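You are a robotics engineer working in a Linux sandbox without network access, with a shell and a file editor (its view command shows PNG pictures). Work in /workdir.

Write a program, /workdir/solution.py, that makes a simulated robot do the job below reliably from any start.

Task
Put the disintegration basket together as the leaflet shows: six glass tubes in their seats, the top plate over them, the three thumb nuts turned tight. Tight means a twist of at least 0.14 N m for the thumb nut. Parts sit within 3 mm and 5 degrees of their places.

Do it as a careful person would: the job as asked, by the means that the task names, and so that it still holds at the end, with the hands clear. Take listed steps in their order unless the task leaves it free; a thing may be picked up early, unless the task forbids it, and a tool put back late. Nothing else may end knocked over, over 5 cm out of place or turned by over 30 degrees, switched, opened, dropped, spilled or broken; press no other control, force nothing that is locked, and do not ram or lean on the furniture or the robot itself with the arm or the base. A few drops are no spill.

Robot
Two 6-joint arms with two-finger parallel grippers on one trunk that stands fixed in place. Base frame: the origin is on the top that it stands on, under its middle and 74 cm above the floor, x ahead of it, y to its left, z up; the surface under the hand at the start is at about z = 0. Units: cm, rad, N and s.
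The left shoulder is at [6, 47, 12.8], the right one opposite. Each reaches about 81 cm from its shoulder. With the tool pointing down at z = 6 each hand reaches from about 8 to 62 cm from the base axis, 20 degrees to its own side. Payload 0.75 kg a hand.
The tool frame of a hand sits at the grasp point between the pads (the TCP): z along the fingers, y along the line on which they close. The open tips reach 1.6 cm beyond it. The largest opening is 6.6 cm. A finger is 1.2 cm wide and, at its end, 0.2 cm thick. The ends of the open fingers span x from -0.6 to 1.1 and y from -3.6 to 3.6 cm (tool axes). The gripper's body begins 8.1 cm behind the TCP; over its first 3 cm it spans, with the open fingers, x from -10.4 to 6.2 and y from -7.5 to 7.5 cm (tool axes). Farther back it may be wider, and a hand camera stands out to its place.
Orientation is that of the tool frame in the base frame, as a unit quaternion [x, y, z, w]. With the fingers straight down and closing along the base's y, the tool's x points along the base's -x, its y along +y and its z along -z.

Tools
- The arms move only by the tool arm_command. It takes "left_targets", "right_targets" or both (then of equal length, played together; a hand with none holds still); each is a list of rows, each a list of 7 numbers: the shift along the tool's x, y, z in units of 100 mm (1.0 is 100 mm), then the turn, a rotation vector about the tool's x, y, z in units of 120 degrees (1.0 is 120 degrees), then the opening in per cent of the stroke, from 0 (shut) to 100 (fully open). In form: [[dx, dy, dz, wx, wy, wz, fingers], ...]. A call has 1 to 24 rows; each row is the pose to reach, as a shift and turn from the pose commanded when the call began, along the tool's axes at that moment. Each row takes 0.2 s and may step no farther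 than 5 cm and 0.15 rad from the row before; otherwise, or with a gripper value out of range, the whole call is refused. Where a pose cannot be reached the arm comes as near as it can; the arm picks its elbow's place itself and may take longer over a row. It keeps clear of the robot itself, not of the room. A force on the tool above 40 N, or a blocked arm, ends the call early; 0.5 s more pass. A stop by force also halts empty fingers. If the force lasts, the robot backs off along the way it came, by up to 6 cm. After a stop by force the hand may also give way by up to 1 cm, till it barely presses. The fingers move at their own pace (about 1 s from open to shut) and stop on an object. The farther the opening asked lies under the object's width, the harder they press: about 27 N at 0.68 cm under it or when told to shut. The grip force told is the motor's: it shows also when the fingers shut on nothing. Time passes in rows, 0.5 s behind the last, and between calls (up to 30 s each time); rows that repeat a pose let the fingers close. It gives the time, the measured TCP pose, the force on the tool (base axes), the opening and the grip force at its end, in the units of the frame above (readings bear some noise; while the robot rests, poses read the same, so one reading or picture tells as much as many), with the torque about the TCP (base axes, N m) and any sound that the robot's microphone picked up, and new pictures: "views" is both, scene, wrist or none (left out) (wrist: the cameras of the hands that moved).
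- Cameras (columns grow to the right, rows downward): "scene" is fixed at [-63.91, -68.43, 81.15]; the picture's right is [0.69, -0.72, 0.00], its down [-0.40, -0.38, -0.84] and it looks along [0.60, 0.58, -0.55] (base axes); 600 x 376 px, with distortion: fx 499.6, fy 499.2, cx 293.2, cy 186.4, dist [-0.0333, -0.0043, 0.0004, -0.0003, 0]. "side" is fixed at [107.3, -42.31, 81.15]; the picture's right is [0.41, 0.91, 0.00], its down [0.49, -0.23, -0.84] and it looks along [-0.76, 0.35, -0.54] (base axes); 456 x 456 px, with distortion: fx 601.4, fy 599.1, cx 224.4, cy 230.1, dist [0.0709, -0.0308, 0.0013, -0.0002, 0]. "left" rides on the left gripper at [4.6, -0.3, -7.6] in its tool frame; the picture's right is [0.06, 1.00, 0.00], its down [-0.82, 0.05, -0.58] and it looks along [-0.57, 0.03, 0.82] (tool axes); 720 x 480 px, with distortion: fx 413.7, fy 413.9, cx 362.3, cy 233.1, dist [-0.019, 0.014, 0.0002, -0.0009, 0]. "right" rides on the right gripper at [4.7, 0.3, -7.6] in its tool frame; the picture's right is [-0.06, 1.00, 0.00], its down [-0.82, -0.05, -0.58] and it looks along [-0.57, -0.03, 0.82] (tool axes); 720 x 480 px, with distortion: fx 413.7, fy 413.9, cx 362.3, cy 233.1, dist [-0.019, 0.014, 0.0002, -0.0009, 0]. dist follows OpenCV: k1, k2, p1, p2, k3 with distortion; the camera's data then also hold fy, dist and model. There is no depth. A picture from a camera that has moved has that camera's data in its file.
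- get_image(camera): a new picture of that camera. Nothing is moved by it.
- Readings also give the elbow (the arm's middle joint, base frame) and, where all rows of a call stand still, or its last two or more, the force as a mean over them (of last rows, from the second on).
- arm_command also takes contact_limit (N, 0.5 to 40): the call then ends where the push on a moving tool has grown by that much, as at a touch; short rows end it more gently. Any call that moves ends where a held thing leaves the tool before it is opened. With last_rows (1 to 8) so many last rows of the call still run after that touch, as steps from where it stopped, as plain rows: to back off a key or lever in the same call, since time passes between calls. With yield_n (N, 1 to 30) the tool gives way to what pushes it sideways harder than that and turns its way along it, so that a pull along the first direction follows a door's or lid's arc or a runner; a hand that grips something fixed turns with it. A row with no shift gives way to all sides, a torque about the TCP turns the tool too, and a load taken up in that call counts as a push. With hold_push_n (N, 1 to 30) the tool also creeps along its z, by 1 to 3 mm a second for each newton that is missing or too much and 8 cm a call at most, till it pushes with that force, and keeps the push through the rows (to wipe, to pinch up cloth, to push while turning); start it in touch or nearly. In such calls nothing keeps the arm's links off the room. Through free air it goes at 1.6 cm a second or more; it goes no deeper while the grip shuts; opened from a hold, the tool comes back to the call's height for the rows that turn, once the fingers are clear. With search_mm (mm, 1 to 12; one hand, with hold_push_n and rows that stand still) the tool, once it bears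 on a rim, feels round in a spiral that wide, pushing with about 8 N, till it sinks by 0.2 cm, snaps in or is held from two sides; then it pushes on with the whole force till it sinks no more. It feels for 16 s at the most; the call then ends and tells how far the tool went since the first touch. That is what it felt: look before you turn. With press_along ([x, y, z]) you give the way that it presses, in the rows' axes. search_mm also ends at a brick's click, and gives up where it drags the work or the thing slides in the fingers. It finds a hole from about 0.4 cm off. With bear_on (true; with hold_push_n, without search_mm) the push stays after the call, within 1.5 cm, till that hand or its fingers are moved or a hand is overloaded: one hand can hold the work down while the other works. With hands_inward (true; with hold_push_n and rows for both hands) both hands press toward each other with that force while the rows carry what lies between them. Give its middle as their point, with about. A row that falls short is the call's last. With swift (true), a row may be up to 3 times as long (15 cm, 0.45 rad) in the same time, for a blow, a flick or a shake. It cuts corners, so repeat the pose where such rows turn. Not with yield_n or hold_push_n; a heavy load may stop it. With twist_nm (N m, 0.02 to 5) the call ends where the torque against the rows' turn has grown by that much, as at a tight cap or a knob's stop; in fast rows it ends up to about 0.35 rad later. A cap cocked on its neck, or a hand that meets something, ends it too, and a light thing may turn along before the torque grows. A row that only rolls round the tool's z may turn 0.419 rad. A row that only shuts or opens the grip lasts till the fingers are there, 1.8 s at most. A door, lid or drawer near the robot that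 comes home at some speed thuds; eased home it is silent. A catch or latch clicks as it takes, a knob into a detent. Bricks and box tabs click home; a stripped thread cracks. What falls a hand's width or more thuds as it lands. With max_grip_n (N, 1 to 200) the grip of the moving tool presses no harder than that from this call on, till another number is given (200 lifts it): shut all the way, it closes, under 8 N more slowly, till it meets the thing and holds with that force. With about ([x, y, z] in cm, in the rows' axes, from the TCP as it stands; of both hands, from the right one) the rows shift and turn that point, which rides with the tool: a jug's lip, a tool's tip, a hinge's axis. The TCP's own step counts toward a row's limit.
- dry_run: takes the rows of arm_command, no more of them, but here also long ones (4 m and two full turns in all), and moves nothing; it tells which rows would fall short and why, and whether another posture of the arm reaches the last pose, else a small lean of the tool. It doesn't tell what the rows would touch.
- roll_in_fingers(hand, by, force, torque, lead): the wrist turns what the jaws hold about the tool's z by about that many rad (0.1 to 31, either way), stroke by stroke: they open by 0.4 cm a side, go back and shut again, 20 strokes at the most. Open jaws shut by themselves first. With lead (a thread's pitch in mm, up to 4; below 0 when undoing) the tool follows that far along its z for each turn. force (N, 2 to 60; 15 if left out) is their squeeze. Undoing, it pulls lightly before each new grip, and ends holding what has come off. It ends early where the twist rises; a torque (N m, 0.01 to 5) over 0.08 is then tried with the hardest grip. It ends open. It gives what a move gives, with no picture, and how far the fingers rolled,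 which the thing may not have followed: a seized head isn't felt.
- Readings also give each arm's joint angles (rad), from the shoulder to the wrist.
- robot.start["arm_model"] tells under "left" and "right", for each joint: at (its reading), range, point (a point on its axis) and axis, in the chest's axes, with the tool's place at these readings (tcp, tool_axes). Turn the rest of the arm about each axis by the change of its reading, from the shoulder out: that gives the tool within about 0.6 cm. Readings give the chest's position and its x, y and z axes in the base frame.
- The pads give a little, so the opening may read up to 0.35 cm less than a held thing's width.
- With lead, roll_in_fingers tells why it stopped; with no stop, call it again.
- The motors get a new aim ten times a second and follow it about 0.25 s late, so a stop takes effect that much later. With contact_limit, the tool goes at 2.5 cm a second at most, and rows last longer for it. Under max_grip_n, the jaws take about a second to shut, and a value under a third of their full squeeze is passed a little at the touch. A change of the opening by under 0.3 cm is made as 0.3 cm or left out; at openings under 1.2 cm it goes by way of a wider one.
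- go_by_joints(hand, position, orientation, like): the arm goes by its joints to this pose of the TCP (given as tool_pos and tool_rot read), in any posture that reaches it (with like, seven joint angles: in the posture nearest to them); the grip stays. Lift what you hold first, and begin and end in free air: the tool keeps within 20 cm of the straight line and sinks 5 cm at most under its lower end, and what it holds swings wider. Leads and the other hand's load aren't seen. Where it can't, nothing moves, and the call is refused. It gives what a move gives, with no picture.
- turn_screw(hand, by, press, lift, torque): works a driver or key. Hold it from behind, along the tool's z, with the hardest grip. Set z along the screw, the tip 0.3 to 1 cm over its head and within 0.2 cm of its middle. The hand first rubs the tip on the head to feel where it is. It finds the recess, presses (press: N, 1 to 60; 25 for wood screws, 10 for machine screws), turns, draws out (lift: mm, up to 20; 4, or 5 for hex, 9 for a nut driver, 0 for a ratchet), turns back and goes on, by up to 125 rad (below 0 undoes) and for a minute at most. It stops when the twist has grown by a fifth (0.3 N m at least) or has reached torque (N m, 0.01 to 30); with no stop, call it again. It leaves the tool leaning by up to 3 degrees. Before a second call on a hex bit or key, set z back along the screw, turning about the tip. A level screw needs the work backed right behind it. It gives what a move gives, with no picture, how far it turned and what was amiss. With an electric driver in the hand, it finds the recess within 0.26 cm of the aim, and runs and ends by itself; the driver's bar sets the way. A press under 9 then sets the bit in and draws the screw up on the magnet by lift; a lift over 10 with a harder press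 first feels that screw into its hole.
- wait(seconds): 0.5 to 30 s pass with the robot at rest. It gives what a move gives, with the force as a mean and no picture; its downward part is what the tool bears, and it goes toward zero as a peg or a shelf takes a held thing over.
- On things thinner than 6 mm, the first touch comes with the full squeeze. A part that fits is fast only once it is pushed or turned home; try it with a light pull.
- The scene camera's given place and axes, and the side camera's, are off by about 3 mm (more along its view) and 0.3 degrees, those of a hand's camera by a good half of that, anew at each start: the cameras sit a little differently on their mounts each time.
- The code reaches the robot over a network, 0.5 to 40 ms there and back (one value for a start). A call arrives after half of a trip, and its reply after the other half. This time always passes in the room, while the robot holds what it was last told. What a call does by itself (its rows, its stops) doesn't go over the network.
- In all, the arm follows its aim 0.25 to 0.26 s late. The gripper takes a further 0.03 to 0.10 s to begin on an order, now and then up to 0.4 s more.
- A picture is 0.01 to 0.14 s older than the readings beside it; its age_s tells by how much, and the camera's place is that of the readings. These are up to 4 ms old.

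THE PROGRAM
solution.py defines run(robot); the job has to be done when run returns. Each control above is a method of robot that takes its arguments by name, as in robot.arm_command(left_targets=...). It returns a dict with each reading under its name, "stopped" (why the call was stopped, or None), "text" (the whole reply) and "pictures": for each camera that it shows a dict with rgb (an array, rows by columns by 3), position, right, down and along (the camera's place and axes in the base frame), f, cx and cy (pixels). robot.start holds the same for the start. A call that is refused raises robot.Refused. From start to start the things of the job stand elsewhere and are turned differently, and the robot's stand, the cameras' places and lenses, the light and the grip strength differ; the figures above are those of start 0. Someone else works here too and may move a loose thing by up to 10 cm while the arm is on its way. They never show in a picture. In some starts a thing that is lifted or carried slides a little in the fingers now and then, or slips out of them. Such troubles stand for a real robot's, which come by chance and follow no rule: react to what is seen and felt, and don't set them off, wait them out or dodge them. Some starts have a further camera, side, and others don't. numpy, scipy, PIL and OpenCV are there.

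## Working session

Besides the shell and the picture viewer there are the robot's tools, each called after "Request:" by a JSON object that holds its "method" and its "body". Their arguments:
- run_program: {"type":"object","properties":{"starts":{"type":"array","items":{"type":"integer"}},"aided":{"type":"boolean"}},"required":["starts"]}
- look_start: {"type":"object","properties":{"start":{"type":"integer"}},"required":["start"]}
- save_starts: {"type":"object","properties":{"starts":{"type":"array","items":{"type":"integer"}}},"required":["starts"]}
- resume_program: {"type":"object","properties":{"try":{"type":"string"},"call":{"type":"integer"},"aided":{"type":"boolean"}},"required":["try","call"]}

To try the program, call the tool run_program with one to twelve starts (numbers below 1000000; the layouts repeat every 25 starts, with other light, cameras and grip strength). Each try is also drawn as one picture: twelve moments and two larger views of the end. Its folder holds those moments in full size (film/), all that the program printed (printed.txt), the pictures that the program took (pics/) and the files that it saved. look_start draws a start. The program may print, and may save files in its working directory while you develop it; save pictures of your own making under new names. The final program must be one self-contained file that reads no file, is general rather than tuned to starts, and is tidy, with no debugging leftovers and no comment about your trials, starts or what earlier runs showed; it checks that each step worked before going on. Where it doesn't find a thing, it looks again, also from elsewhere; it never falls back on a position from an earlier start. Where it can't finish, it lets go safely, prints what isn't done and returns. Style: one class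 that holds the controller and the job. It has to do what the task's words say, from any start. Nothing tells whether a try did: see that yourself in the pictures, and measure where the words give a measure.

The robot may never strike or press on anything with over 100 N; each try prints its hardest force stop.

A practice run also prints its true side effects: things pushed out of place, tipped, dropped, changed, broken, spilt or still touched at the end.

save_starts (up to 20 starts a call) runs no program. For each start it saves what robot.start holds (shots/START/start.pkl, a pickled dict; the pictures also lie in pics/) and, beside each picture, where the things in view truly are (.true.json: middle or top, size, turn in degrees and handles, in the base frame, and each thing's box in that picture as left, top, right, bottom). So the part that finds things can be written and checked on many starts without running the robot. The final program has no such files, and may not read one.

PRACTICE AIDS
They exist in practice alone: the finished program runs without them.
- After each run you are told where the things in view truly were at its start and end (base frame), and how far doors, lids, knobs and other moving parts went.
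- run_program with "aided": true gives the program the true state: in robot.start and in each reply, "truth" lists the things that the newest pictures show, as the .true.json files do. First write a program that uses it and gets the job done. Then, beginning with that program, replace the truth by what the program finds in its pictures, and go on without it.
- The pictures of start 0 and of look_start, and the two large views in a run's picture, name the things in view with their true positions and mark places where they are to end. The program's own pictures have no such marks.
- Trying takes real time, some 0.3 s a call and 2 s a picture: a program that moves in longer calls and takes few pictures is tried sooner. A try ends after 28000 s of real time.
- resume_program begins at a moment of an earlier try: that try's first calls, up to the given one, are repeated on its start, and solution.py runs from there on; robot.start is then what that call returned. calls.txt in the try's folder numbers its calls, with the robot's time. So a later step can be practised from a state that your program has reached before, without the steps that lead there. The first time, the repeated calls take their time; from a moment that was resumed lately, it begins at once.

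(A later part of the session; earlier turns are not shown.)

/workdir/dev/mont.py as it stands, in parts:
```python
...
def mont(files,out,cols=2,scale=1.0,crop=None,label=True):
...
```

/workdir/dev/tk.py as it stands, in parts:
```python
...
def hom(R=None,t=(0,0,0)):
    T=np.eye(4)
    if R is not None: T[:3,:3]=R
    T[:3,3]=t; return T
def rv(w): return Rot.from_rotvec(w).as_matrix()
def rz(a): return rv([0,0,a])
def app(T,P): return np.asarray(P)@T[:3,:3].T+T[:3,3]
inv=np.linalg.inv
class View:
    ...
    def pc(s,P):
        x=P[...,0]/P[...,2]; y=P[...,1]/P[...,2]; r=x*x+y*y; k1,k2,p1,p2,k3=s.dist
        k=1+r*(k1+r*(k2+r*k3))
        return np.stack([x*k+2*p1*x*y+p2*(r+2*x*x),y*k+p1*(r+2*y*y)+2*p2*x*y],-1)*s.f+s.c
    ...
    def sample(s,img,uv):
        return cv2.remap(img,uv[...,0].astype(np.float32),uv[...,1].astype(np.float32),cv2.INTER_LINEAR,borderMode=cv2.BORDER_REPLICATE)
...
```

View /workdir/v/a.png

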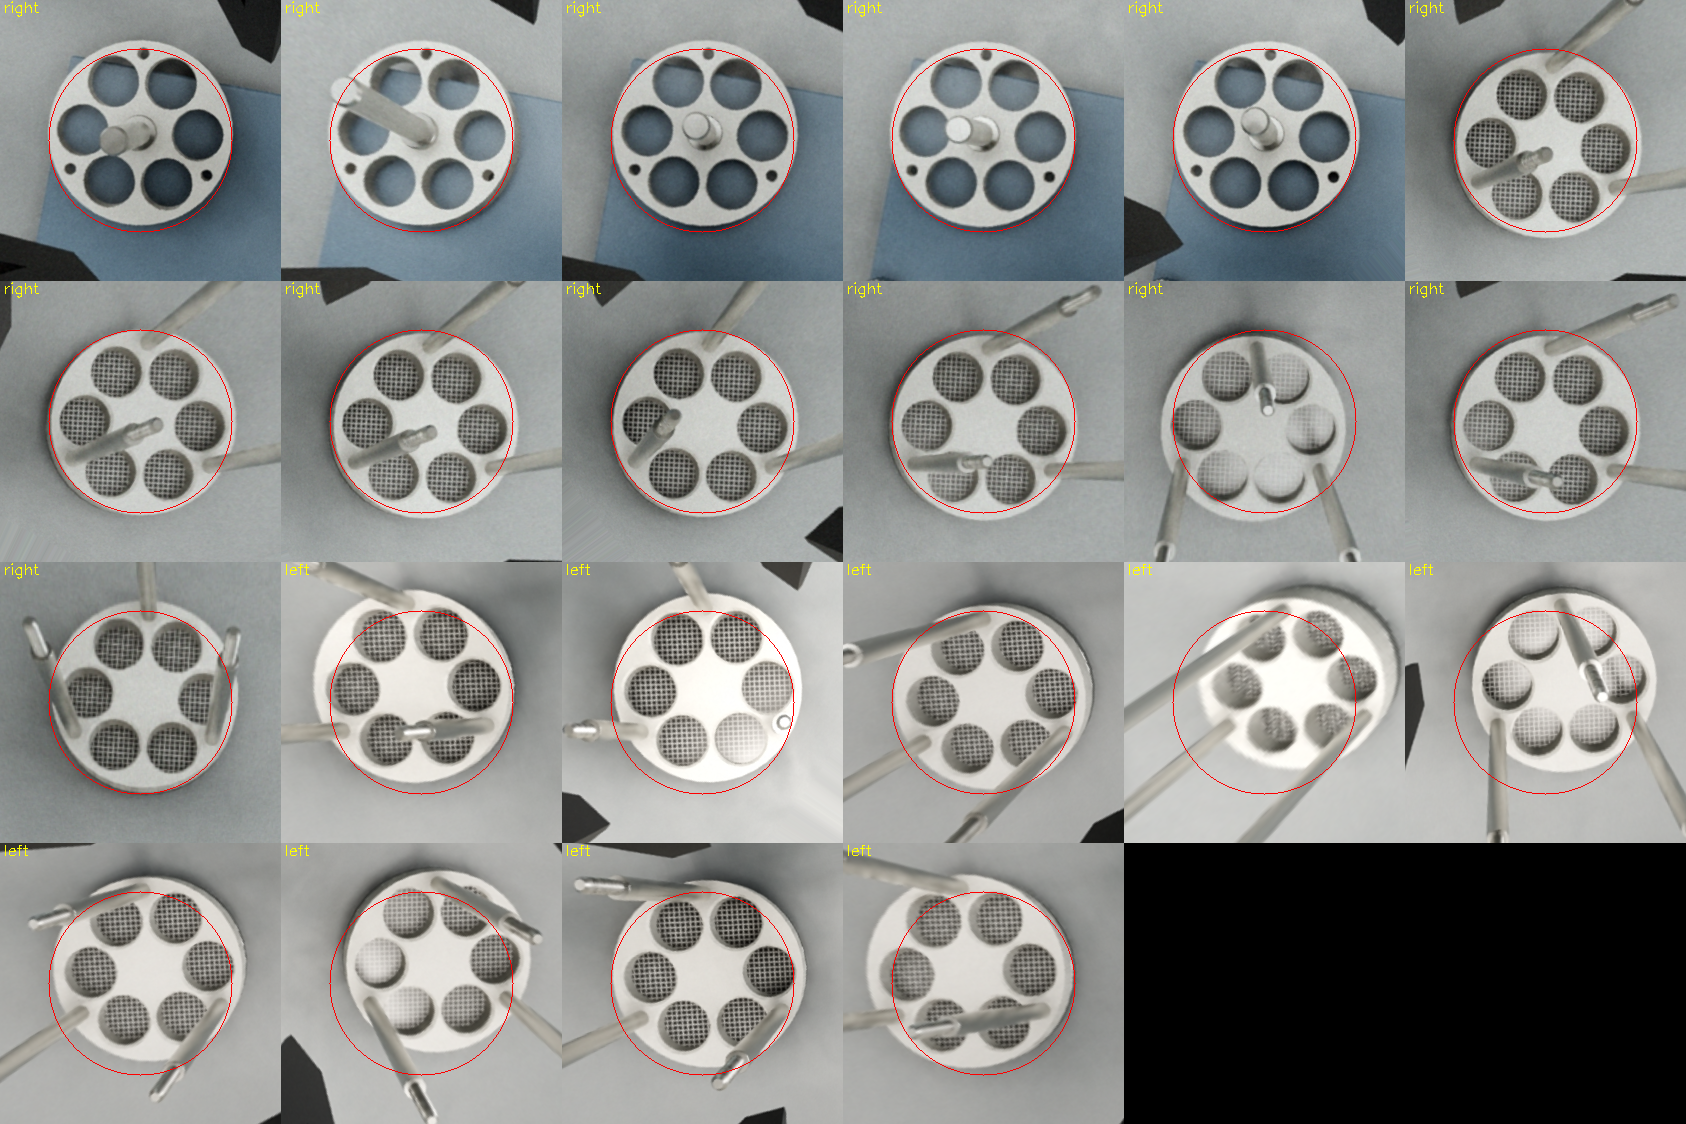

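```bash
cd /workdir; cat >> dev/tk.py <<'E'
def circ(c,r,n,pol,gid=0,a0=0):
    a=(np.arange(n)+.5)*2*np.pi/n+a0; d=np.stack([np.cos(a),np.sin(a),0*a],1)
    return np.c_[np.array(c)+r*d,d,np.full(n,pol),np.full(n,gid)]
def sil(c,r,z0,z1,n,eye,pol=0,gid=0):
    d=np.array([eye[0]-c[0],eye[1]-c[1]]); L=np.hypot(*d)
    if L<r*3: return np.zeros((0,8))
    a=np.arctan2(d[1],d[0]); b=np.arccos(r/L); out=[]
    for s in (-1,1):
        u=np.array([np.cos(a+s*b),np.sin(a+s*b),0]); z=np.linspace(z0,z1,n)
        out.append(np.c_[np.array([c[0],c[1],0])+r*u+z[:,None]*[0,0,1],np.tile(u,(n,1)),np.full(n,pol),np.full(n,gid)])
    return np.vstack(out)
def hidden(P,eye,c,r,z0,z1):
    d=eye-P; q=P[:,:2]-np.array(c[:2])
    with np.errstate(divide='ignore',invalid='ignore'):
        ta=np.clip((z0-P[:,2])/d[:,2],0,1); tb=np.clip((z1-P[:,2])/d[:,2],0,1)
    lo=np.minimum(ta,tb);hi=np.maximum(ta,tb)
    t=np.clip(-(q*d[:,:2]).sum(1)/(d[:,:2]**2).sum(1),lo,hi)
    return (np.hypot(*(q+t[:,None]*d[:,:2]).T)<r)&(hi>lo)
def pol(a,r): return np.array([r*np.cos(np.radians(a)),r*np.sin(np.radians(a)),0])
G=dict(R=4.6,fH=1.0,ring=2.85,seat=1.28,pr=3.9,post=0.4,sh=7.6,th=0.25,top=9.2,pH=0.6,hole=1.25,sm=0.29,stem=0.6,pT=4.7,pR=4.6,pring=2.85,ppr=3.9)
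def frame_model(eye,g=G,posts=True,mask=True):
    up=np.array([0,0,g['fH']])
    E=np.vstack([circ(up,g['R'],90,-1,0)]+[circ(pol(60*k,g['ring'])+up,g['seat'],36,1,1) for k in range(6)])
    ok=np.ones(len(E),bool)
    for k in range(3): ok&=~hidden(E[:,:3],eye,pol(90+120*k,3.9),0.6,1,9.4)
    E[~ok,7]=-1
    if posts:
        for k in range(3):
            c=pol(90+120*k,g['pr'])
            E=np.vstack([E,sil(c,g['post'],2,7,10,eye,0,2),sil(c,g['th'],8.3,8.9,3,eye,0,3),circ(c+[0,0,g['top']],0.2,8,-1,4)])
    return E
def plate_model(eye,g=G):
    up=np.array([0,0,g['pH']])
    E=np.vstack([circ(up,g['pR'],90,-1,0)]+[circ(pol(60*k,g['pring'])+up,g['hole'],36,1,1) for k in range(6)]+[circ(pol(90+120*k,g['ppr'])+up,g['sm'],12,1,2) for k in range(3)])
    E[hidden(E[:,:3],eye,(0,0),0.8,0.6,4.8),7]=-1
    return np.vstack([E,sil((0,0),g['stem'],1.8,4.2,8,eye,0,3),circ([0,0,g['pT']],0.5,16,0,4)])
def imgedges(v,M,E):
    # M: object->camera
    P=app(M,E[:,:3]); N=E[:,3:6]
    tang=np.where(np.isin(E[:,7:8],v.vert),[[0,0,1.]],np.cross([0,0,1.],N))
    uv=v.pc(P); t=v.pc(P+0.01*tang@M[:3,:3].T)-uv; o=v.pc(P+0.01*N@M[:3,:3].T)-uv
    n=np.stack([t[:,1],-t[:,0]],1); n/=np.linalg.norm(n,axis=1)[:,None]+1e-12
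    n*=np.sign((n*o).sum(1))[:,None]
    return uv,n
def search(v,uv,n,pl,L):
    s=np.arange(-L-1,L+1.01,.5); t=np.stack([-n[:,1],n[:,0]],1)
    prof=sum(v.sample(v.gs,uv[:,None]+s[None,:,None]*n[:,None]+k*t[:,None]) for k in (-1,0,1))/3
    d=prof[:,2:]-prof[:,:-2]; s=s[1:-1]
    d=np.where(pl[:,None]==0,np.abs(d),d*pl[:,None])
    pk=(d[:,1:-1]>=d[:,:-2])&(d[:,1:-1]>d[:,2:])&(d[:,1:-1]>2.0)
    sc=np.where(pk,np.sqrt(np.clip(d[:,1:-1],0,20))*np.exp(-.5*(s[1:-1]/(L*.8))**2),0)
    k=sc.argmax(1)+1; i=np.arange(len(k)); a,b,c=d[i,k-1],d[i,k],d[i,k+1]
    off=s[k]+.5*np.clip(.5*(a-c)/np.minimum(a-2*b+c,-1e-6),-1,1)
    ins=(uv[:,0]>4)&(uv[:,1]>4)&(uv[:,0]<v.g.shape[1]-5)&(uv[:,1]<v.g.shape[0]-5)
    return off,(sc.max(1)>0)&ins
def coarse(v,M,model,half=45):
    gx=cv2.Sobel(cv2.GaussianBlur(v.g,(0,0),1.5),cv2.CV_32F,1,0)/8; gy=cv2.Sobel(cv2.GaussianBlur(v.g,(0,0),1.5),cv2.CV_32F,0,1)/8
    m=np.hypot(gx,gy)+2; gx=np.pad(gx/m,200);gy=np.pad(gy/m,200)
    best=(-1e9,)
    for dy in np.radians([-6,-3,0,3,6]):
      for sc in (0.97,1,1.03):
        M2=M@hom(rz(dy)); M2[:3,3]*=sc; E=model(inv(M2)[:3,3]); E=E[(E[:,7]>=0)&(E[:,7]<2)][::2]
        uv,n=imgedges(v,M2,E); S=np.zeros((half+1,half+1))
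        for (x,y),(a,b),p in zip(np.rint(uv).astype(int)+200,n,E[:,6]):
            if x<half or y<half or x+half>=gx.shape[1] or y+half>=gx.shape[0]: continue
            S+=p*(a*gx[y-half:y+half+1:2,x-half:x+half+1:2]+b*gy[y-half:y+half+1:2,x-half:x+half+1:2])
        k=np.unravel_index(S.argmax(),S.shape)
        if S[k]/len(E)>best[0]: best=(S[k]/len(E),M2,np.array([k[1],k[0]])*2-half)
    _,M2,d=best; P=M2[:3,3]; Q=P+np.r_[d/v.f*P[2],0]
    w=np.cross(P,Q)/np.linalg.norm(P)/np.linalg.norm(Q)
    return hom(rv(w))@M2,best[0]
def fit(v,M,model,Ls=(6,5,4,3,2,2),use=None):
    for L in Ls:
        E=model(inv(M)[:3,3]); keep=E[:,7]>=0
        if use is not None: keep&=np.isin(E[:,7],use)
        E=E[keep]
        uv,n=imgedges(v,M,E); off,ok=search(v,uv,n,E[:,6],L)
        J=np.stack([((v.pc(app(M@hom(rv(d[:3]),d[3:]),E[:,:3]))-uv)*n).sum(1)/1e-4 for d in np.eye(6)*1e-4],1)
        x=np.zeros(6)
        for it in range(6):
            r=off-J@x; w=ok/(1+(r/(L/4))**2)**2
            x=np.linalg.solve(J.T@(J*w[:,None])+1e-3*np.eye(6),J.T@(w*off))
        M=M@hom(rv(x[:3]),x[3:])
    r=off-J@x
    return M,dict(E=E,tgt=uv+off[:,None]*n,n=n,ok=ok,r=r,inl=(ok&(abs(r)<.7)).mean(),H=J.T@(J*w[:,None]))
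E
cat > /tmp/a.py <<'E'
import sys,time; sys.path.insert(0,'dev')
from tk import *; from mont import mont
import tk
out={}
for s in (2,3,13,18):
  D=pickle.load(open(f'runs/005_start{s}/log.pkl','rb'))
  T={t['name']:t for t in D['truth']}
  res=[]
  for e in D['log']:
    v=View(e['pic']); t=T[e['tag']]; v.gs=cv2.GaussianBlur(v.g,(0,0),0.7)
    pl='plate' in e['tag']; v.vert=[3] if pl else [2,3]
    F=hom(rz(np.radians(t['yaw'])),[*t['centre'][:2],0.8 if pl else 0])
    model=plate_model if pl else frame_model
    M,sc=coarse(v,inv(v.T)@F,model)
    M,info=fit(v,M,model,use=[0,1,2] if pl else [0,1])
    res.append(dict(e=e,M=M,info=info,F=F,sc=sc))
  print(s,[ (round(r['sc'],2),round(r['info']['inl'],2)) for r in res[::4]].__repr__().replace('np.float64',''))
  out[s]=res
pickle.dump(out,open('/tmp/fit1.pkl','wb'))
# geometry: radial residual by group
for pl in (True,False):
  rows=[]
  for s in out:
    for r in out[s]:
      if ('plate' in r['e']['tag'])!=pl or r['info']['inl']<.5: continue
      v=View(r['e']['pic']); I=r['info']; E=I['E']; M=r['M']; ok=I['ok']&(abs(I['r'])<2)
      def dd(dP): return ((v.pc(app(M,E[:,:3]+dP*1e-4))-v.pc(app(M,E[:,:3])))*I['n']).sum(1)/1e-4
      J=[((v.pc(app(M@hom(rv(d[:3]),d[3:]),E[:,:3]))-v.pc(app(M,E[:,:3])))*I['n']).sum(1)/1e-4 for d in np.eye(6)*1e-4]
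      for g in ((1,2) if pl else (1,)):
        m=(E[:,7]==g)[:,None]; c=E[:,:3]-E[:,3:6]*(G['sm'] if g==2 else 1.25); c[:,2]=0; c/=np.linalg.norm(c,axis=1)[:,None]
        J+=[dd(E[:,3:6]*m),dd(c*m)]
      J=np.stack(J,1); x=np.zeros(J.shape[1])
      for it in range(8):
        w=ok/(1+((I['r']-J@x)/.5)**2); x=np.linalg.solve(J.T@(J*w[:,None]),J.T@(w*I['r']))
      rows.append(x[6:])
  print(pl,np.median(rows,0).round(3),np.std(rows,0).round(3),len(rows))
E
time python3 /tmp/a.py
```

```text
2 [((0.9), (0.69)), ((0.88), (0.74)), ((0.87), (0.68)), ((0.89), (0.76)), ((0.88), (0.67)), ((0.86), (0.57)), ((0.88), (0.69)), ((0.88), (0.72)), ((0.88), (0.72)), ((0.89), (0.71)), ((0.88), (0.79)), ((0.89), (0.71)), ((0.9), (0.71)), ((0.82), (0.72)), ((0.8), (0.73)), ((0.89), (0.73))]
3 [((0.91), (0.74)), ((0.91), (0.7)), ((0.91), (0.7)), ((0.92), (0.81)), ((0.81), (0.73)), ((0.9), (0.72)), ((0.9), (0.7)), ((0.91), (0.67)), ((0.91), (0.74)), ((0.89), (0.67)), ((0.89), (0.75)), ((0.83), (0.68)), ((0.75), (0.7)), ((0.86), (0.68)), ((0.74), (0.68)), ((0.86), (0.57))]
13 [((0.9), (0.69)), ((0.89), (0.72)), ((0.89), (0.69)), ((0.9), (0.79)), ((0.78), (0.89)), ((0.88), (0.76)), ((0.88), (0.71)), ((0.88), (0.75)), ((0.9), (0.69)), ((0.88), (0.74)), ((0.88), (0.79)), ((0.76), (0.68)), ((0.75), (0.73)), ((0.84), (0.73)), ((0.84), (0.76)), ((0.83), (0.67))]
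18 [((0.92), (0.8)), ((0.9), (0.79)), ((0.88), (0.75)), ((0.9), (0.91)), ((0.84), (0.7)), ((0.88), (0.71)), ((0.87), (0.63)), ((0.89), (0.7)), ((0.89), (0.68)), ((0.9), (0.67)), ((0.88), (0.74)), ((0.87), (0.76)), ((0.89), (0.69)), ((0.83), (0.73)), ((0.87), (0.76)), ((0.81), (0.68)), ((0.9), (0.77))]
True [ 0.027  0.023 -0.018  0.042] [0.004 0.003 0.006 0.003] 56
False [-0.027  0.017] [0.006 0.014] 201
real	0m18.157s
user	0m16.828s
sys	0m1.480s
```

```bash
cd /workdir; cat > /tmp/b.py <<'E'
import sys,time; sys.path.insert(0,'dev')
from tk import *; from mont import mont
import tk
out=pickle.load(open('/tmp/fit1.pkl','rb'))
G.update(hole=1.277,pring=2.873,sm=0.272,ppr=3.94,seat=1.253,ring=2.867,pr=3.94)
for pl in (True,False):
  keys=['hole','pring','sm','ppr','stem','pT'] if pl else ['seat','ring','pr','post','th','top']
  model=plate_model if pl else frame_model
  for outer in range(3):
   A=np.zeros((len(keys)+1,)*2); b=np.zeros(len(keys)+1); inl=[]
   for s in out:
    for r in out[s]:
      if ('plate' in r['e']['tag'])!=pl: continue
      v=View(r['e']['pic']); v.gs=cv2.GaussianBlur(v.g,(0,0),0.7); v.vert=[3] if pl else [2,3]
      M,I=fit(v,r['M'],model,Ls=(3,2,2),use=([0,1,2] if pl else [0,1]) if outer==0 else None); r['M']=M; r['info']=I; inl.append(I['inl'])
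      eye=inv(M)[:3,3]; E0=model(eye); keep=E0[:,7]>=0; E=E0[keep]
      uv,n=imgedges(v,M,E); off,ok=search(v,uv,n,E[:,6],4 if outer==0 else 2.5)
      J=[((v.pc(app(M@hom(rv(d[:3]),d[3:]),E[:,:3]))-uv)*n).sum(1)/1e-4 for d in np.eye(6)*1e-4]
      for k in keys:
        g=dict(G); g[k]+=1e-4; J.append(((v.pc(app(M,model(eye,g)[keep][:,:3]))-uv)*n).sum(1)/1e-4)
      J.append(-E[:,6])
      J=np.stack(J,1); w=ok/(1+(off/(3 if outer==0 else 1))**2)
      H=J.T@(J*w[:,None]); g=J.T@(w*off); K=H[6:,:6]@inv(H[:6,:6])
      A+=H[6:,6:]-K@H[:6,6:]; b+=g[6:]-K@g[:6]
   x=np.linalg.solve(A,b)
   for k,d in zip(keys,x): G[k]+=d
   print({k:round(float(G[k]),3) for k in keys},'bias',x[-1].round(2),np.mean(inl))
pickle.dump((out,dict(G)),open('/tmp/fit2.pkl','wb'))
ims=[]
for r in out[3][2:60:10]:
    v=View(r['e']['pic']); I=r['info']; uv=v.pc(app(r['M'],I['E'][:,:3])); c=uv.mean(0).astype(int); x0=max(c[0]-110,0);y0=max(c[1]-90,0)
    im=cv2.resize(v.rgb[y0:y0+230,x0:x0+220,::-1],None,fx=2.6,fy=2.6,interpolation=cv2.INTER_CUBIC)
    for p,ok,rr in zip(uv,I['ok'],I['r']): cv2.circle(im,tuple(np.rint((p-[x0,y0]+.5)*2.6-.5).astype(int)),1,(0,255,0) if ok and abs(rr)<.7 else (0,0,255),-1)
    ims.append(im)
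mont(ims,'v/a.png',3)
E
time python3 /tmp/b.py
```

```text
{'hole': 1.302, 'pring': 2.885, 'sm': 0.294, 'ppr': 3.958, 'stem': 0.594, 'pT': 4.665} bias 0.36 0.9919173239000276
{'hole': 1.306, 'pring': 2.887, 'sm': 0.297, 'ppr': 3.961, 'stem': 0.592, 'pT': 4.656} bias 0.4 0.8921094739424442
{'hole': 1.306, 'pring': 2.887, 'sm': 0.297, 'ppr': 3.961, 'stem': 0.592, 'pT': 4.656} bias 0.4 0.8026312590740575
{'seat': 1.243, 'ring': 2.864, 'pr': 3.923, 'post': 0.393, 'th': 0.234, 'top': 9.129} bias -0.17 0.840519614400146
{'seat': 1.263, 'ring': 2.872, 'pr': 3.935, 'post': 0.395, 'th': 0.239, 'top': 9.151} bias 0.14 0.7920305885831705
{'seat': 1.263, 'ring': 2.875, 'pr': 3.939, 'post': 0.395, 'th': 0.241, 'top': 9.139} bias 0.09 0.7769801471730686
real	0m13.459s
user	0m12.964s
sys	0m0.816s
```

View /workdir/v/a.png

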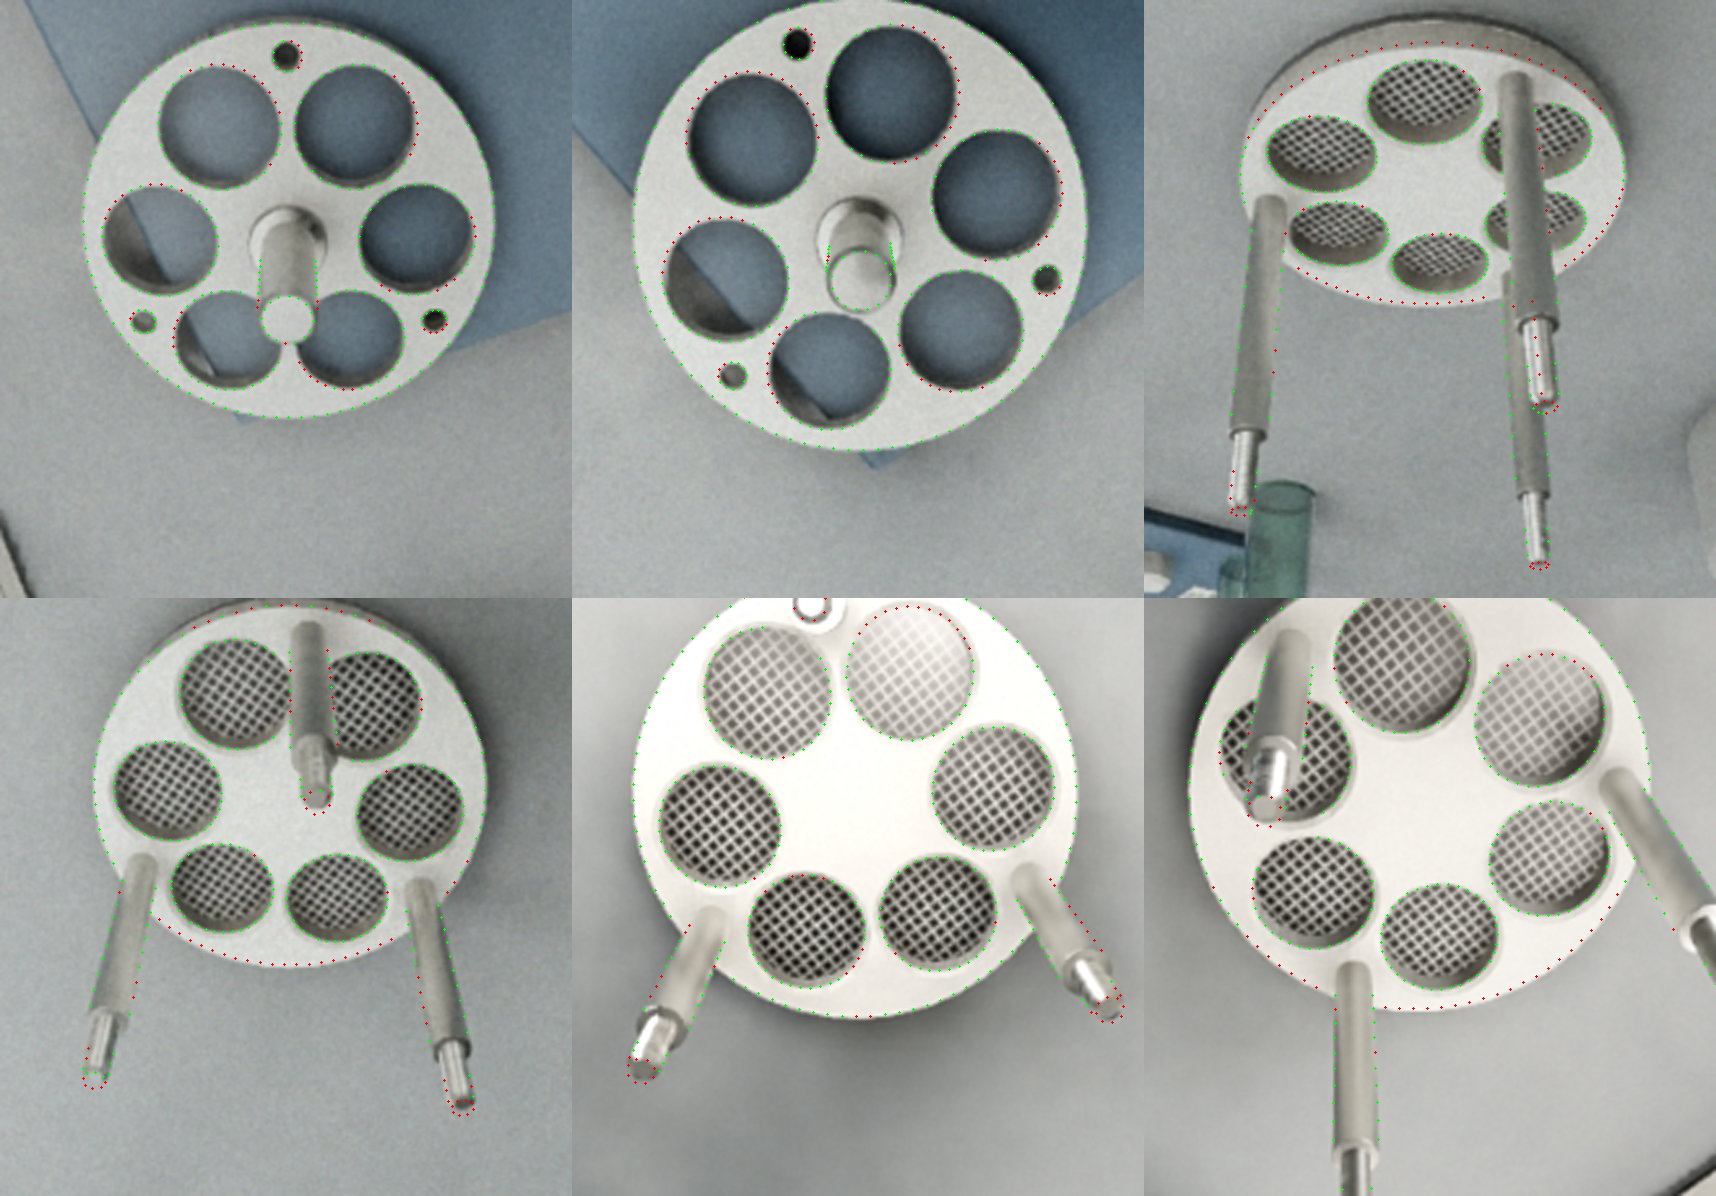

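```bash
cd /workdir; python3 - <<'E'
s=open('dev/tk.py').read()
s=s.replace("[circ(pol(60*k,g['ring'])+up,g['seat'],36,1,1)","[circ(pol(60*k,g['ring'])+[0,0,g['sz']],g['seat'],36,1,1)").replace("G=dict(R=4.6,","G=dict(sz=0.9,R=4.6,")
open('dev/tk.py','w').write(s)
s=open('/tmp/b.py').read()
s=s.replace("['seat','ring','pr'","['sz','seat','ring','pr'").replace("range(3):\n   A","range(4):\n   A")
open('/tmp/b.py','w').write(s)
E
python3 /tmp/b.py
cat > /tmp/c.py <<'E'
import sys,time; sys.path.insert(0,'dev')
from tk import *
out,g=pickle.load(open('/tmp/fit2.pkl','rb'))
np.set_printoptions(precision=2,suppress=True,linewidth=200,sign=' ',floatmode='fixed')
for s in (3,):
  for r in out[s]:
    e=r['e']; h=e['h']; v=View(e['pic']); rd=e['r']
    Tt=hom(Rot.from_quat(rd[h+'_tool_rot']).as_matrix(),rd[h+'_tool_pos'])
    X=inv(Tt)@v.T
    true=r['F']@inv(r['M'])@inv(X)
    Dt=inv(Tt)@true
    w=Rot.from_matrix(Dt[:3,:3]).as_rotvec()
    print(h[0],e['tag'][7:10],np.array(rd[h+'_joint angles'])[[0,1,3,4,5,6]],'tool',np.degrees(w),Dt[:3,3],'base',np.degrees(Tt[:3,:3]@w),Tt[:3,:3]@Dt[:3,3])
E
python3 /tmp/c.py
```

```text
{'hole': 1.302, 'pring': 2.885, 'sm': 0.294, 'ppr': 3.958, 'stem': 0.594, 'pT': 4.665} bias 0.36 0.9919173239000276
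{'hole': 1.306, 'pring': 2.887, 'sm': 0.297, 'ppr': 3.961, 'stem': 0.592, 'pT': 4.656} bias 0.4 0.8921094739424442
{'hole': 1.306, 'pring': 2.887, 'sm': 0.297, 'ppr': 3.961, 'stem': 0.592, 'pT': 4.656} bias 0.4 0.8026312590740575
{'hole': 1.306, 'pring': 2.887, 'sm': 0.297, 'ppr': 3.961, 'stem': 0.592, 'pT': 4.656} bias 0.4 0.7911572751844653
{'sz': 0.864, 'seat': 1.238, 'ring': 2.867, 'pr': 3.926, 'post': 0.394, 'th': 0.234, 'top': 9.077} bias -0.28 0.9521414111840468
{'sz': 0.872, 'seat': 1.247, 'ring': 2.871, 'pr': 3.932, 'post': 0.395, 'th': 0.236, 'top': 9.052} bias -0.11 0.8414932666173198
{'sz': 0.868, 'seat': 1.243, 'ring': 2.869, 'pr': 3.93, 'post': 0.394, 'th': 0.238, 'top': 9.009} bias -0.18 0.8621231905115113
{'sz': 0.867, 'seat': 1.238, 'ring': 2.867, 'pr': 3.926, 'post': 0.394, 'th': 0.237, 'top': 8.974} bias -0.24 0.8580027543351222
r top [ 0.90  0.07  1.91  0.15  1.62 -0.20] tool [ 0.53 -0.14 -2.72] [ 0.19  0.07  0.24] base [ 0.96  0.15  2.60] [-0.22 -0.18 -0.12]
r top [ 1.18 -0.38  2.26  0.01  1.28  0.33] tool [ 0.15 -0.34 -2.48] [ 0.16  0.17  0.10] base [ 0.19 -0.30  2.49] [-0.23 -0.01 -0.10]
r top [ 1.11 -0.35  2.13 -0.00  1.38 -0.06] tool [ 0.34 -0.24 -3.20] [ 0.13  0.07  0.14] base [ 0.10 -0.37  3.21] [-0.11 -0.10 -0.13]
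r top [ 1.02 -0.62  2.47  0.05  1.11 -0.26] tool [ 0.40  0.11 -3.00] [ 0.14  0.08 -0.02] base [-0.41 -0.87  2.87] [-0.12 -0.10 -0.01]
r top [ 1.12 -0.29  2.19  0.00  1.25  0.06] tool [ 0.28 -0.21 -2.74] [ 0.14  0.11  0.08] base [ 0.07 -0.32  2.74] [-0.16 -0.07 -0.08]
r top [ 1.20 -0.40  2.33  0.08  1.08  1.09] tool [-0.55  0.07 -3.29] [ 0.13 -0.00  0.04] base [ 0.60 -0.37  3.26] [-0.13 -0.01 -0.04]
r top [ 1.12  0.01  1.81  0.01  1.74  0.02] tool [ 0.03 -0.25 -2.20] [ 0.10  0.06  0.18] base [ 0.62  0.67  2.02] [-0.13 -0.12 -0.12]
r top [ 1.10 -0.23  2.22  0.00  1.18 -0.16] tool [ 0.26 -0.05 -3.13] [ 0.15  0.09  0.07] base [ 0.01 -0.19  3.14] [-0.13 -0.12 -0.06]
r top [ 1.06 -0.24  2.24  0.00  1.15 -0.56] tool [ 0.57  0.02 -2.89] [ 0.14  0.12  0.08] base [ 0.04 -0.53  2.89] [-0.12 -0.15 -0.08]
r top [ 1.13 -0.19  1.94 -0.09  1.61 -0.41] tool [ 0.65 -0.13 -3.21] [ 0.09  0.05  0.15] base [ 0.15  0.10  3.27] [-0.05 -0.12 -0.13]
r top [ 1.19 -0.20  2.23 -0.02  1.15  0.56] tool [-0.11 -0.29 -3.15] [ 0.19  0.07  0.07] base [ 0.25 -0.05  3.16] [-0.20 -0.06 -0.07]
r top [ 0.97 -0.40  2.23 -0.00  1.34 -0.64] tool [ 0.66  0.06 -3.21] [ 0.16  0.07  0.16] base [-0.00 -0.60  3.22] [-0.07 -0.16 -0.16]
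r top [ 1.08 -0.05  1.93  0.06  1.55  0.20] tool [ 0.33 -0.27 -3.23] [ 0.14  0.06  0.17] base [ 0.60  0.32  3.18] [-0.16 -0.11 -0.12]
r top [ 0.98 -0.30  2.05  0.00  1.41 -1.02] tool [ 0.80  0.34 -2.28] [ 0.12  0.18  0.14] base [ 0.05 -0.83  2.30] [-0.12 -0.18 -0.14]
r fra [ 1.13  0.48  1.20  0.13  1.76 -0.30] tool [ 0.35 -0.27 -2.55] [ 0.04  0.07  0.28] base [ 0.84  0.16  2.44] [-0.14 -0.09 -0.24]
r fra [ 1.22  0.23  1.57  0.01  1.38 -0.44] tool [ 0.39 -0.22 -2.65] [ 0.04  0.12  0.22] base [ 0.30 -0.28  2.66] [-0.12 -0.06 -0.22]
r fra [ 1.36  0.39  1.19  0.09  1.55  1.81] tool [-0.74  0.06 -2.66] [ 0.24  0.13  0.16] base [ 0.93 -0.35  2.58] [-0.17  0.23 -0.13]
r fra [ 1.30  0.20  1.52  0.00  1.45  0.26] tool [ 0.06 -0.55 -2.76] [ 0.09  0.14  0.23] base [ 0.47 -0.25  2.76] [-0.17 -0.02 -0.23]
r fra [ 1.31 -0.02  1.87 -0.19  1.06 -0.95] tool [ 0.60 -0.03 -2.84] [-0.01  0.07  0.13] base [-0.19 -0.96  2.74] [-0.03 -0.02 -0.14]
r fra [ 1.18  0.10  1.77  0.05  1.18 -0.53] tool [ 0.56 -0.17 -2.88] [ 0.09  0.13  0.22] base [ 0.27 -0.82  2.81] [-0.12 -0.08 -0.23]
r fra [ 1.13  0.10  1.60  0.00  1.45 -0.74] tool [ 0.51 -0.15 -2.74] [ 0.07  0.08  0.30] base [ 0.32 -0.40  2.74] [-0.06 -0.10 -0.30]
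r fra [ 1.21  0.18  1.61  0.00  1.37 -0.47] tool [ 0.54 -0.36 -2.70] [ 0.13  0.13  0.22] base [ 0.42 -0.48  2.70] [-0.11 -0.14 -0.22]
r fra [ 0.86  0.14  1.76  0.33  1.21 -1.45] tool [ 0.47  0.52 -2.79] [ 0.17  0.14  0.32] base [ 0.41 -1.30  2.53] [-0.08 -0.14 -0.35]
r fra [ 1.06  0.32  1.42  0.20  1.54 -0.57] tool [ 0.50 -0.22 -2.74] [ 0.11  0.09  0.33] base [ 0.90 -0.44  2.61] [-0.16 -0.12 -0.30]
r fra [ 1.21  0.27  1.48  0.01  1.42 -0.73] tool [ 0.46 -0.18 -2.74] [ 0.03  0.10  0.22] base [ 0.38 -0.28  2.74] [-0.09 -0.07 -0.22]
r fra [ 1.48  0.01  1.90 -0.20  1.06  0.81] tool [-0.51 -0.36 -2.88] [ 0.12  0.22  0.09] base [ 0.06 -0.37  2.93] [-0.22  0.09 -0.12]
r fra [ 1.20  0.16  1.54 -0.01  1.46 -0.53] tool [ 0.49 -0.30 -2.63] [ 0.07  0.09  0.25] base [ 0.37 -0.40  2.64] [-0.08 -0.09 -0.25]
r fra [ 1.24  0.14  1.55 -0.00  1.47 -0.19] tool [ 0.35 -0.41 -2.68] [ 0.07  0.11  0.24] base [ 0.38 -0.34  2.69] [-0.12 -0.06 -0.24]
r fra [ 1.24  0.54  1.10 -0.02  1.79 -0.48] tool [ 0.50  0.13 -2.52] [-0.03  0.11  0.16] base [ 0.14  0.20  2.56] [-0.12 -0.03 -0.15]
r fra [ 1.22  0.27  1.52 -0.00  1.40 -0.57] tool [ 0.51 -0.19 -2.77] [ 0.03  0.07  0.18] base [ 0.32 -0.36  2.79] [-0.07 -0.05 -0.18]
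r fra [ 1.39  0.35  1.26  0.00  1.55  1.60] tool [-0.69 -0.11 -2.66] [ 0.24  0.13  0.16] base [ 0.66 -0.22  2.66] [-0.21  0.18 -0.16]
r fra [ 1.09 -0.30  2.18  0.18  0.93 -0.47] tool [ 0.47 -0.00 -2.90] [ 0.12  0.20  0.22] base [-0.12 -1.49  2.53] [-0.20 -0.02 -0.25]
r fra [ 1.19  0.18  1.54  0.01  1.43 -0.66] tool [ 0.53 -0.24 -2.73] [ 0.09  0.11  0.26] base [ 0.41 -0.41  2.73] [-0.09 -0.12 -0.26]
r fra [ 1.35  0.15  1.64 -0.15  1.34 -0.24] tool [ 0.20 -0.50 -2.97] [ 0.04  0.10  0.16] base [ 0.08 -0.11  3.01] [-0.07 -0.05 -0.17]
r fra [ 1.58 -0.15  2.08 -0.35  0.97  0.94] tool [-0.61 -0.25 -2.90] [ 0.10  0.30  0.06] base [-0.24 -0.54  2.92] [-0.26  0.15 -0.10]
r fra [ 1.30  0.17  1.56 -0.01  1.43  0.22] tool [ 0.15 -0.59 -2.69] [ 0.10  0.13  0.23] base [ 0.44 -0.37  2.70] [-0.16 -0.03 -0.23]
r fra [ 1.09  0.41  1.16  0.00  1.59 -1.82] tool [ 0.35  0.66 -2.67] [ 0.04 -0.00  0.22] base [ 0.21 -0.69  2.67] [ 0.04 -0.01 -0.22]
r fra [ 1.22  0.15  1.58 -0.02  1.49 -0.32] tool [ 0.38 -0.37 -2.69] [ 0.06  0.11  0.23] base [ 0.38 -0.18  2.71] [-0.11 -0.07 -0.23]
r fra [ 1.03  0.23  1.58  0.28  1.43 -0.29] tool [ 0.40 -0.28 -2.77] [ 0.16  0.06  0.33] base [ 0.91 -0.63  2.59] [-0.19 -0.12 -0.30]
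l fra [ 1.11  0.47  1.08  0.18  1.68 -0.57] tool [-3.30  1.28  1.90] [-0.61  0.07  0.79] base [ 0.48 -3.41 -2.05] [-0.16 -0.62 -0.77]
l fra [ 1.32  0.41  1.16  0.01  1.61  0.09] tool [-3.48 -1.29  2.20] [-0.70 -0.56  0.50] base [-0.06 -3.64 -2.32] [-0.29 -0.83 -0.52]
l fra [ 1.29  0.39  1.22  0.00  1.58 -0.11] tool [-3.76 -0.77  2.22] [-0.68 -0.39  0.55] base [-0.15 -3.76 -2.34] [-0.28 -0.71 -0.57]
l fra [ 1.34  0.64  0.87 -0.17  1.70 -1.29] tool [-1.73  3.01  1.96] [-0.69  0.45  0.23] base [ 0.34 -3.25 -2.29] [-0.32 -0.70 -0.36]
l fra [ 1.26  0.36  1.35  0.00  1.47 -0.34] tool [-3.81  0.28  2.69] [-0.77 -0.18  0.44] base [ 0.15 -3.72 -2.83] [-0.21 -0.75 -0.46]
l fra [ 1.45  0.53  1.03 -0.02  1.51  1.80] tool [ 1.56 -3.60  2.49] [ 0.60 -0.74  0.60] base [-0.15 -4.07 -2.24] [-0.29 -0.93 -0.55]
l fra [ 1.25  0.18  1.66  0.04  1.20 -0.27] tool [-3.35  0.18  3.48] [-0.69 -0.26  0.50] base [ 0.39 -3.70 -3.08] [-0.22 -0.75 -0.42]
l fra [ 1.43  0.69  0.78  0.00  1.69  1.83] tool [ 1.73 -3.60  2.05] [ 0.64 -0.69  0.62] base [-0.20 -3.95 -2.12] [-0.32 -0.87 -0.64]
l fra [ 1.33  0.43  1.26  0.00  1.49  0.17] tool [-3.44 -1.68  2.60] [-0.62 -0.58  0.51] base [-0.17 -3.73 -2.73] [-0.28 -0.78 -0.53]
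l fra [ 1.33 -0.55  2.27 -0.02  0.94  0.04] tool [-2.31 -1.30  4.19] [-0.57 -0.37  0.47] base [-0.16 -4.19 -2.64] [-0.16 -0.80 -0.15]
l fra [ 1.17  0.48  1.19  0.16  1.55 -0.36] tool [-3.81  0.63  2.21] [-0.62 -0.17  0.69] base [ 0.42 -3.76 -2.35] [-0.26 -0.62 -0.66]
l fra [ 1.37  0.59  0.96  0.01  1.60  1.47] tool [ 0.30 -4.06  2.12] [ 0.37 -0.89  0.58] base [ 0.10 -4.03 -2.19] [-0.28 -0.91 -0.60]
l fra [ 1.42  0.52  1.11  0.00  1.55  1.19] tool [-0.57 -3.98  2.37] [ 0.06 -0.95  0.51] base [-0.38 -3.92 -2.51] [-0.28 -0.89 -0.54]
l fra [ 1.33  0.48  1.15  0.00  1.54  0.30] tool [-3.33 -1.99  2.44] [-0.56 -0.70  0.53] base [-0.01 -3.79 -2.57] [-0.32 -0.83 -0.55]
l fra [ 1.43  0.23  1.52 -0.23  1.29 -0.26] tool [-3.44 -0.32  3.27] [-0.97 -0.30  0.21] base [-0.16 -3.58 -3.14] [-0.40 -0.92 -0.24]
l fra [ 1.29  0.29  1.38 -0.01  1.48 -0.14] tool [-3.85 -0.50  2.60] [-0.75 -0.30  0.46] base [ 0.06 -3.84 -2.65] [-0.19 -0.78 -0.47]
l fra [ 1.45  0.54  1.00  0.00  1.63  1.40] tool [ 0.26 -4.04  2.26] [ 0.28 -0.86  0.58] base [-0.46 -3.98 -2.33] [-0.32 -0.84 -0.59]
l fra [ 1.32  0.83  0.61 -0.05  1.94 -0.22] tool [-3.86 -0.03  0.72] [-0.89 -0.52  0.39] base [ 0.11 -3.58 -1.62] [-0.49 -0.79 -0.59]
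l fra [ 1.44  0.72  0.69  0.00  1.78  1.75] tool [ 1.37 -3.77  1.54] [ 0.62 -0.77  0.63] base [-0.15 -3.94 -1.71] [-0.36 -0.89 -0.67]
l fra [ 1.26  0.51  1.17  0.08  1.50 -0.02] tool [-3.70 -0.75  2.54] [-0.63 -0.44  0.65] base [ 0.12 -3.72 -2.62] [-0.29 -0.72 -0.63]
l fra [ 1.36  0.48  1.05  0.02  1.67  0.66] tool [-2.48 -3.13  1.97] [-0.35 -0.91  0.56] base [-0.16 -3.86 -2.20] [-0.33 -0.89 -0.61]
l fra [ 1.27  0.45  1.27  0.00  1.46 -0.40] tool [-3.65  0.58  2.53] [-0.77 -0.18  0.48] base [ 0.20 -3.61 -2.65] [-0.26 -0.73 -0.50]
l fra [ 1.36  0.49  1.17  0.00  1.50  0.81] tool [-1.97 -3.38  2.51] [-0.20 -0.88  0.55] base [-0.10 -3.87 -2.58] [-0.29 -0.84 -0.56]
l fra [ 1.06  0.06  1.77  0.26  1.09 -0.81] tool [-2.41  1.52  3.82] [-0.29 -0.10  0.71] base [ 0.69 -3.75 -2.86] [-0.22 -0.46 -0.58]
l fra [ 1.01  0.37  1.26  0.28  1.68 -0.46] tool [-3.55  0.95  1.78] [-0.56  0.08  0.83] base [ 0.65 -3.47 -2.05] [-0.14 -0.56 -0.82]
```

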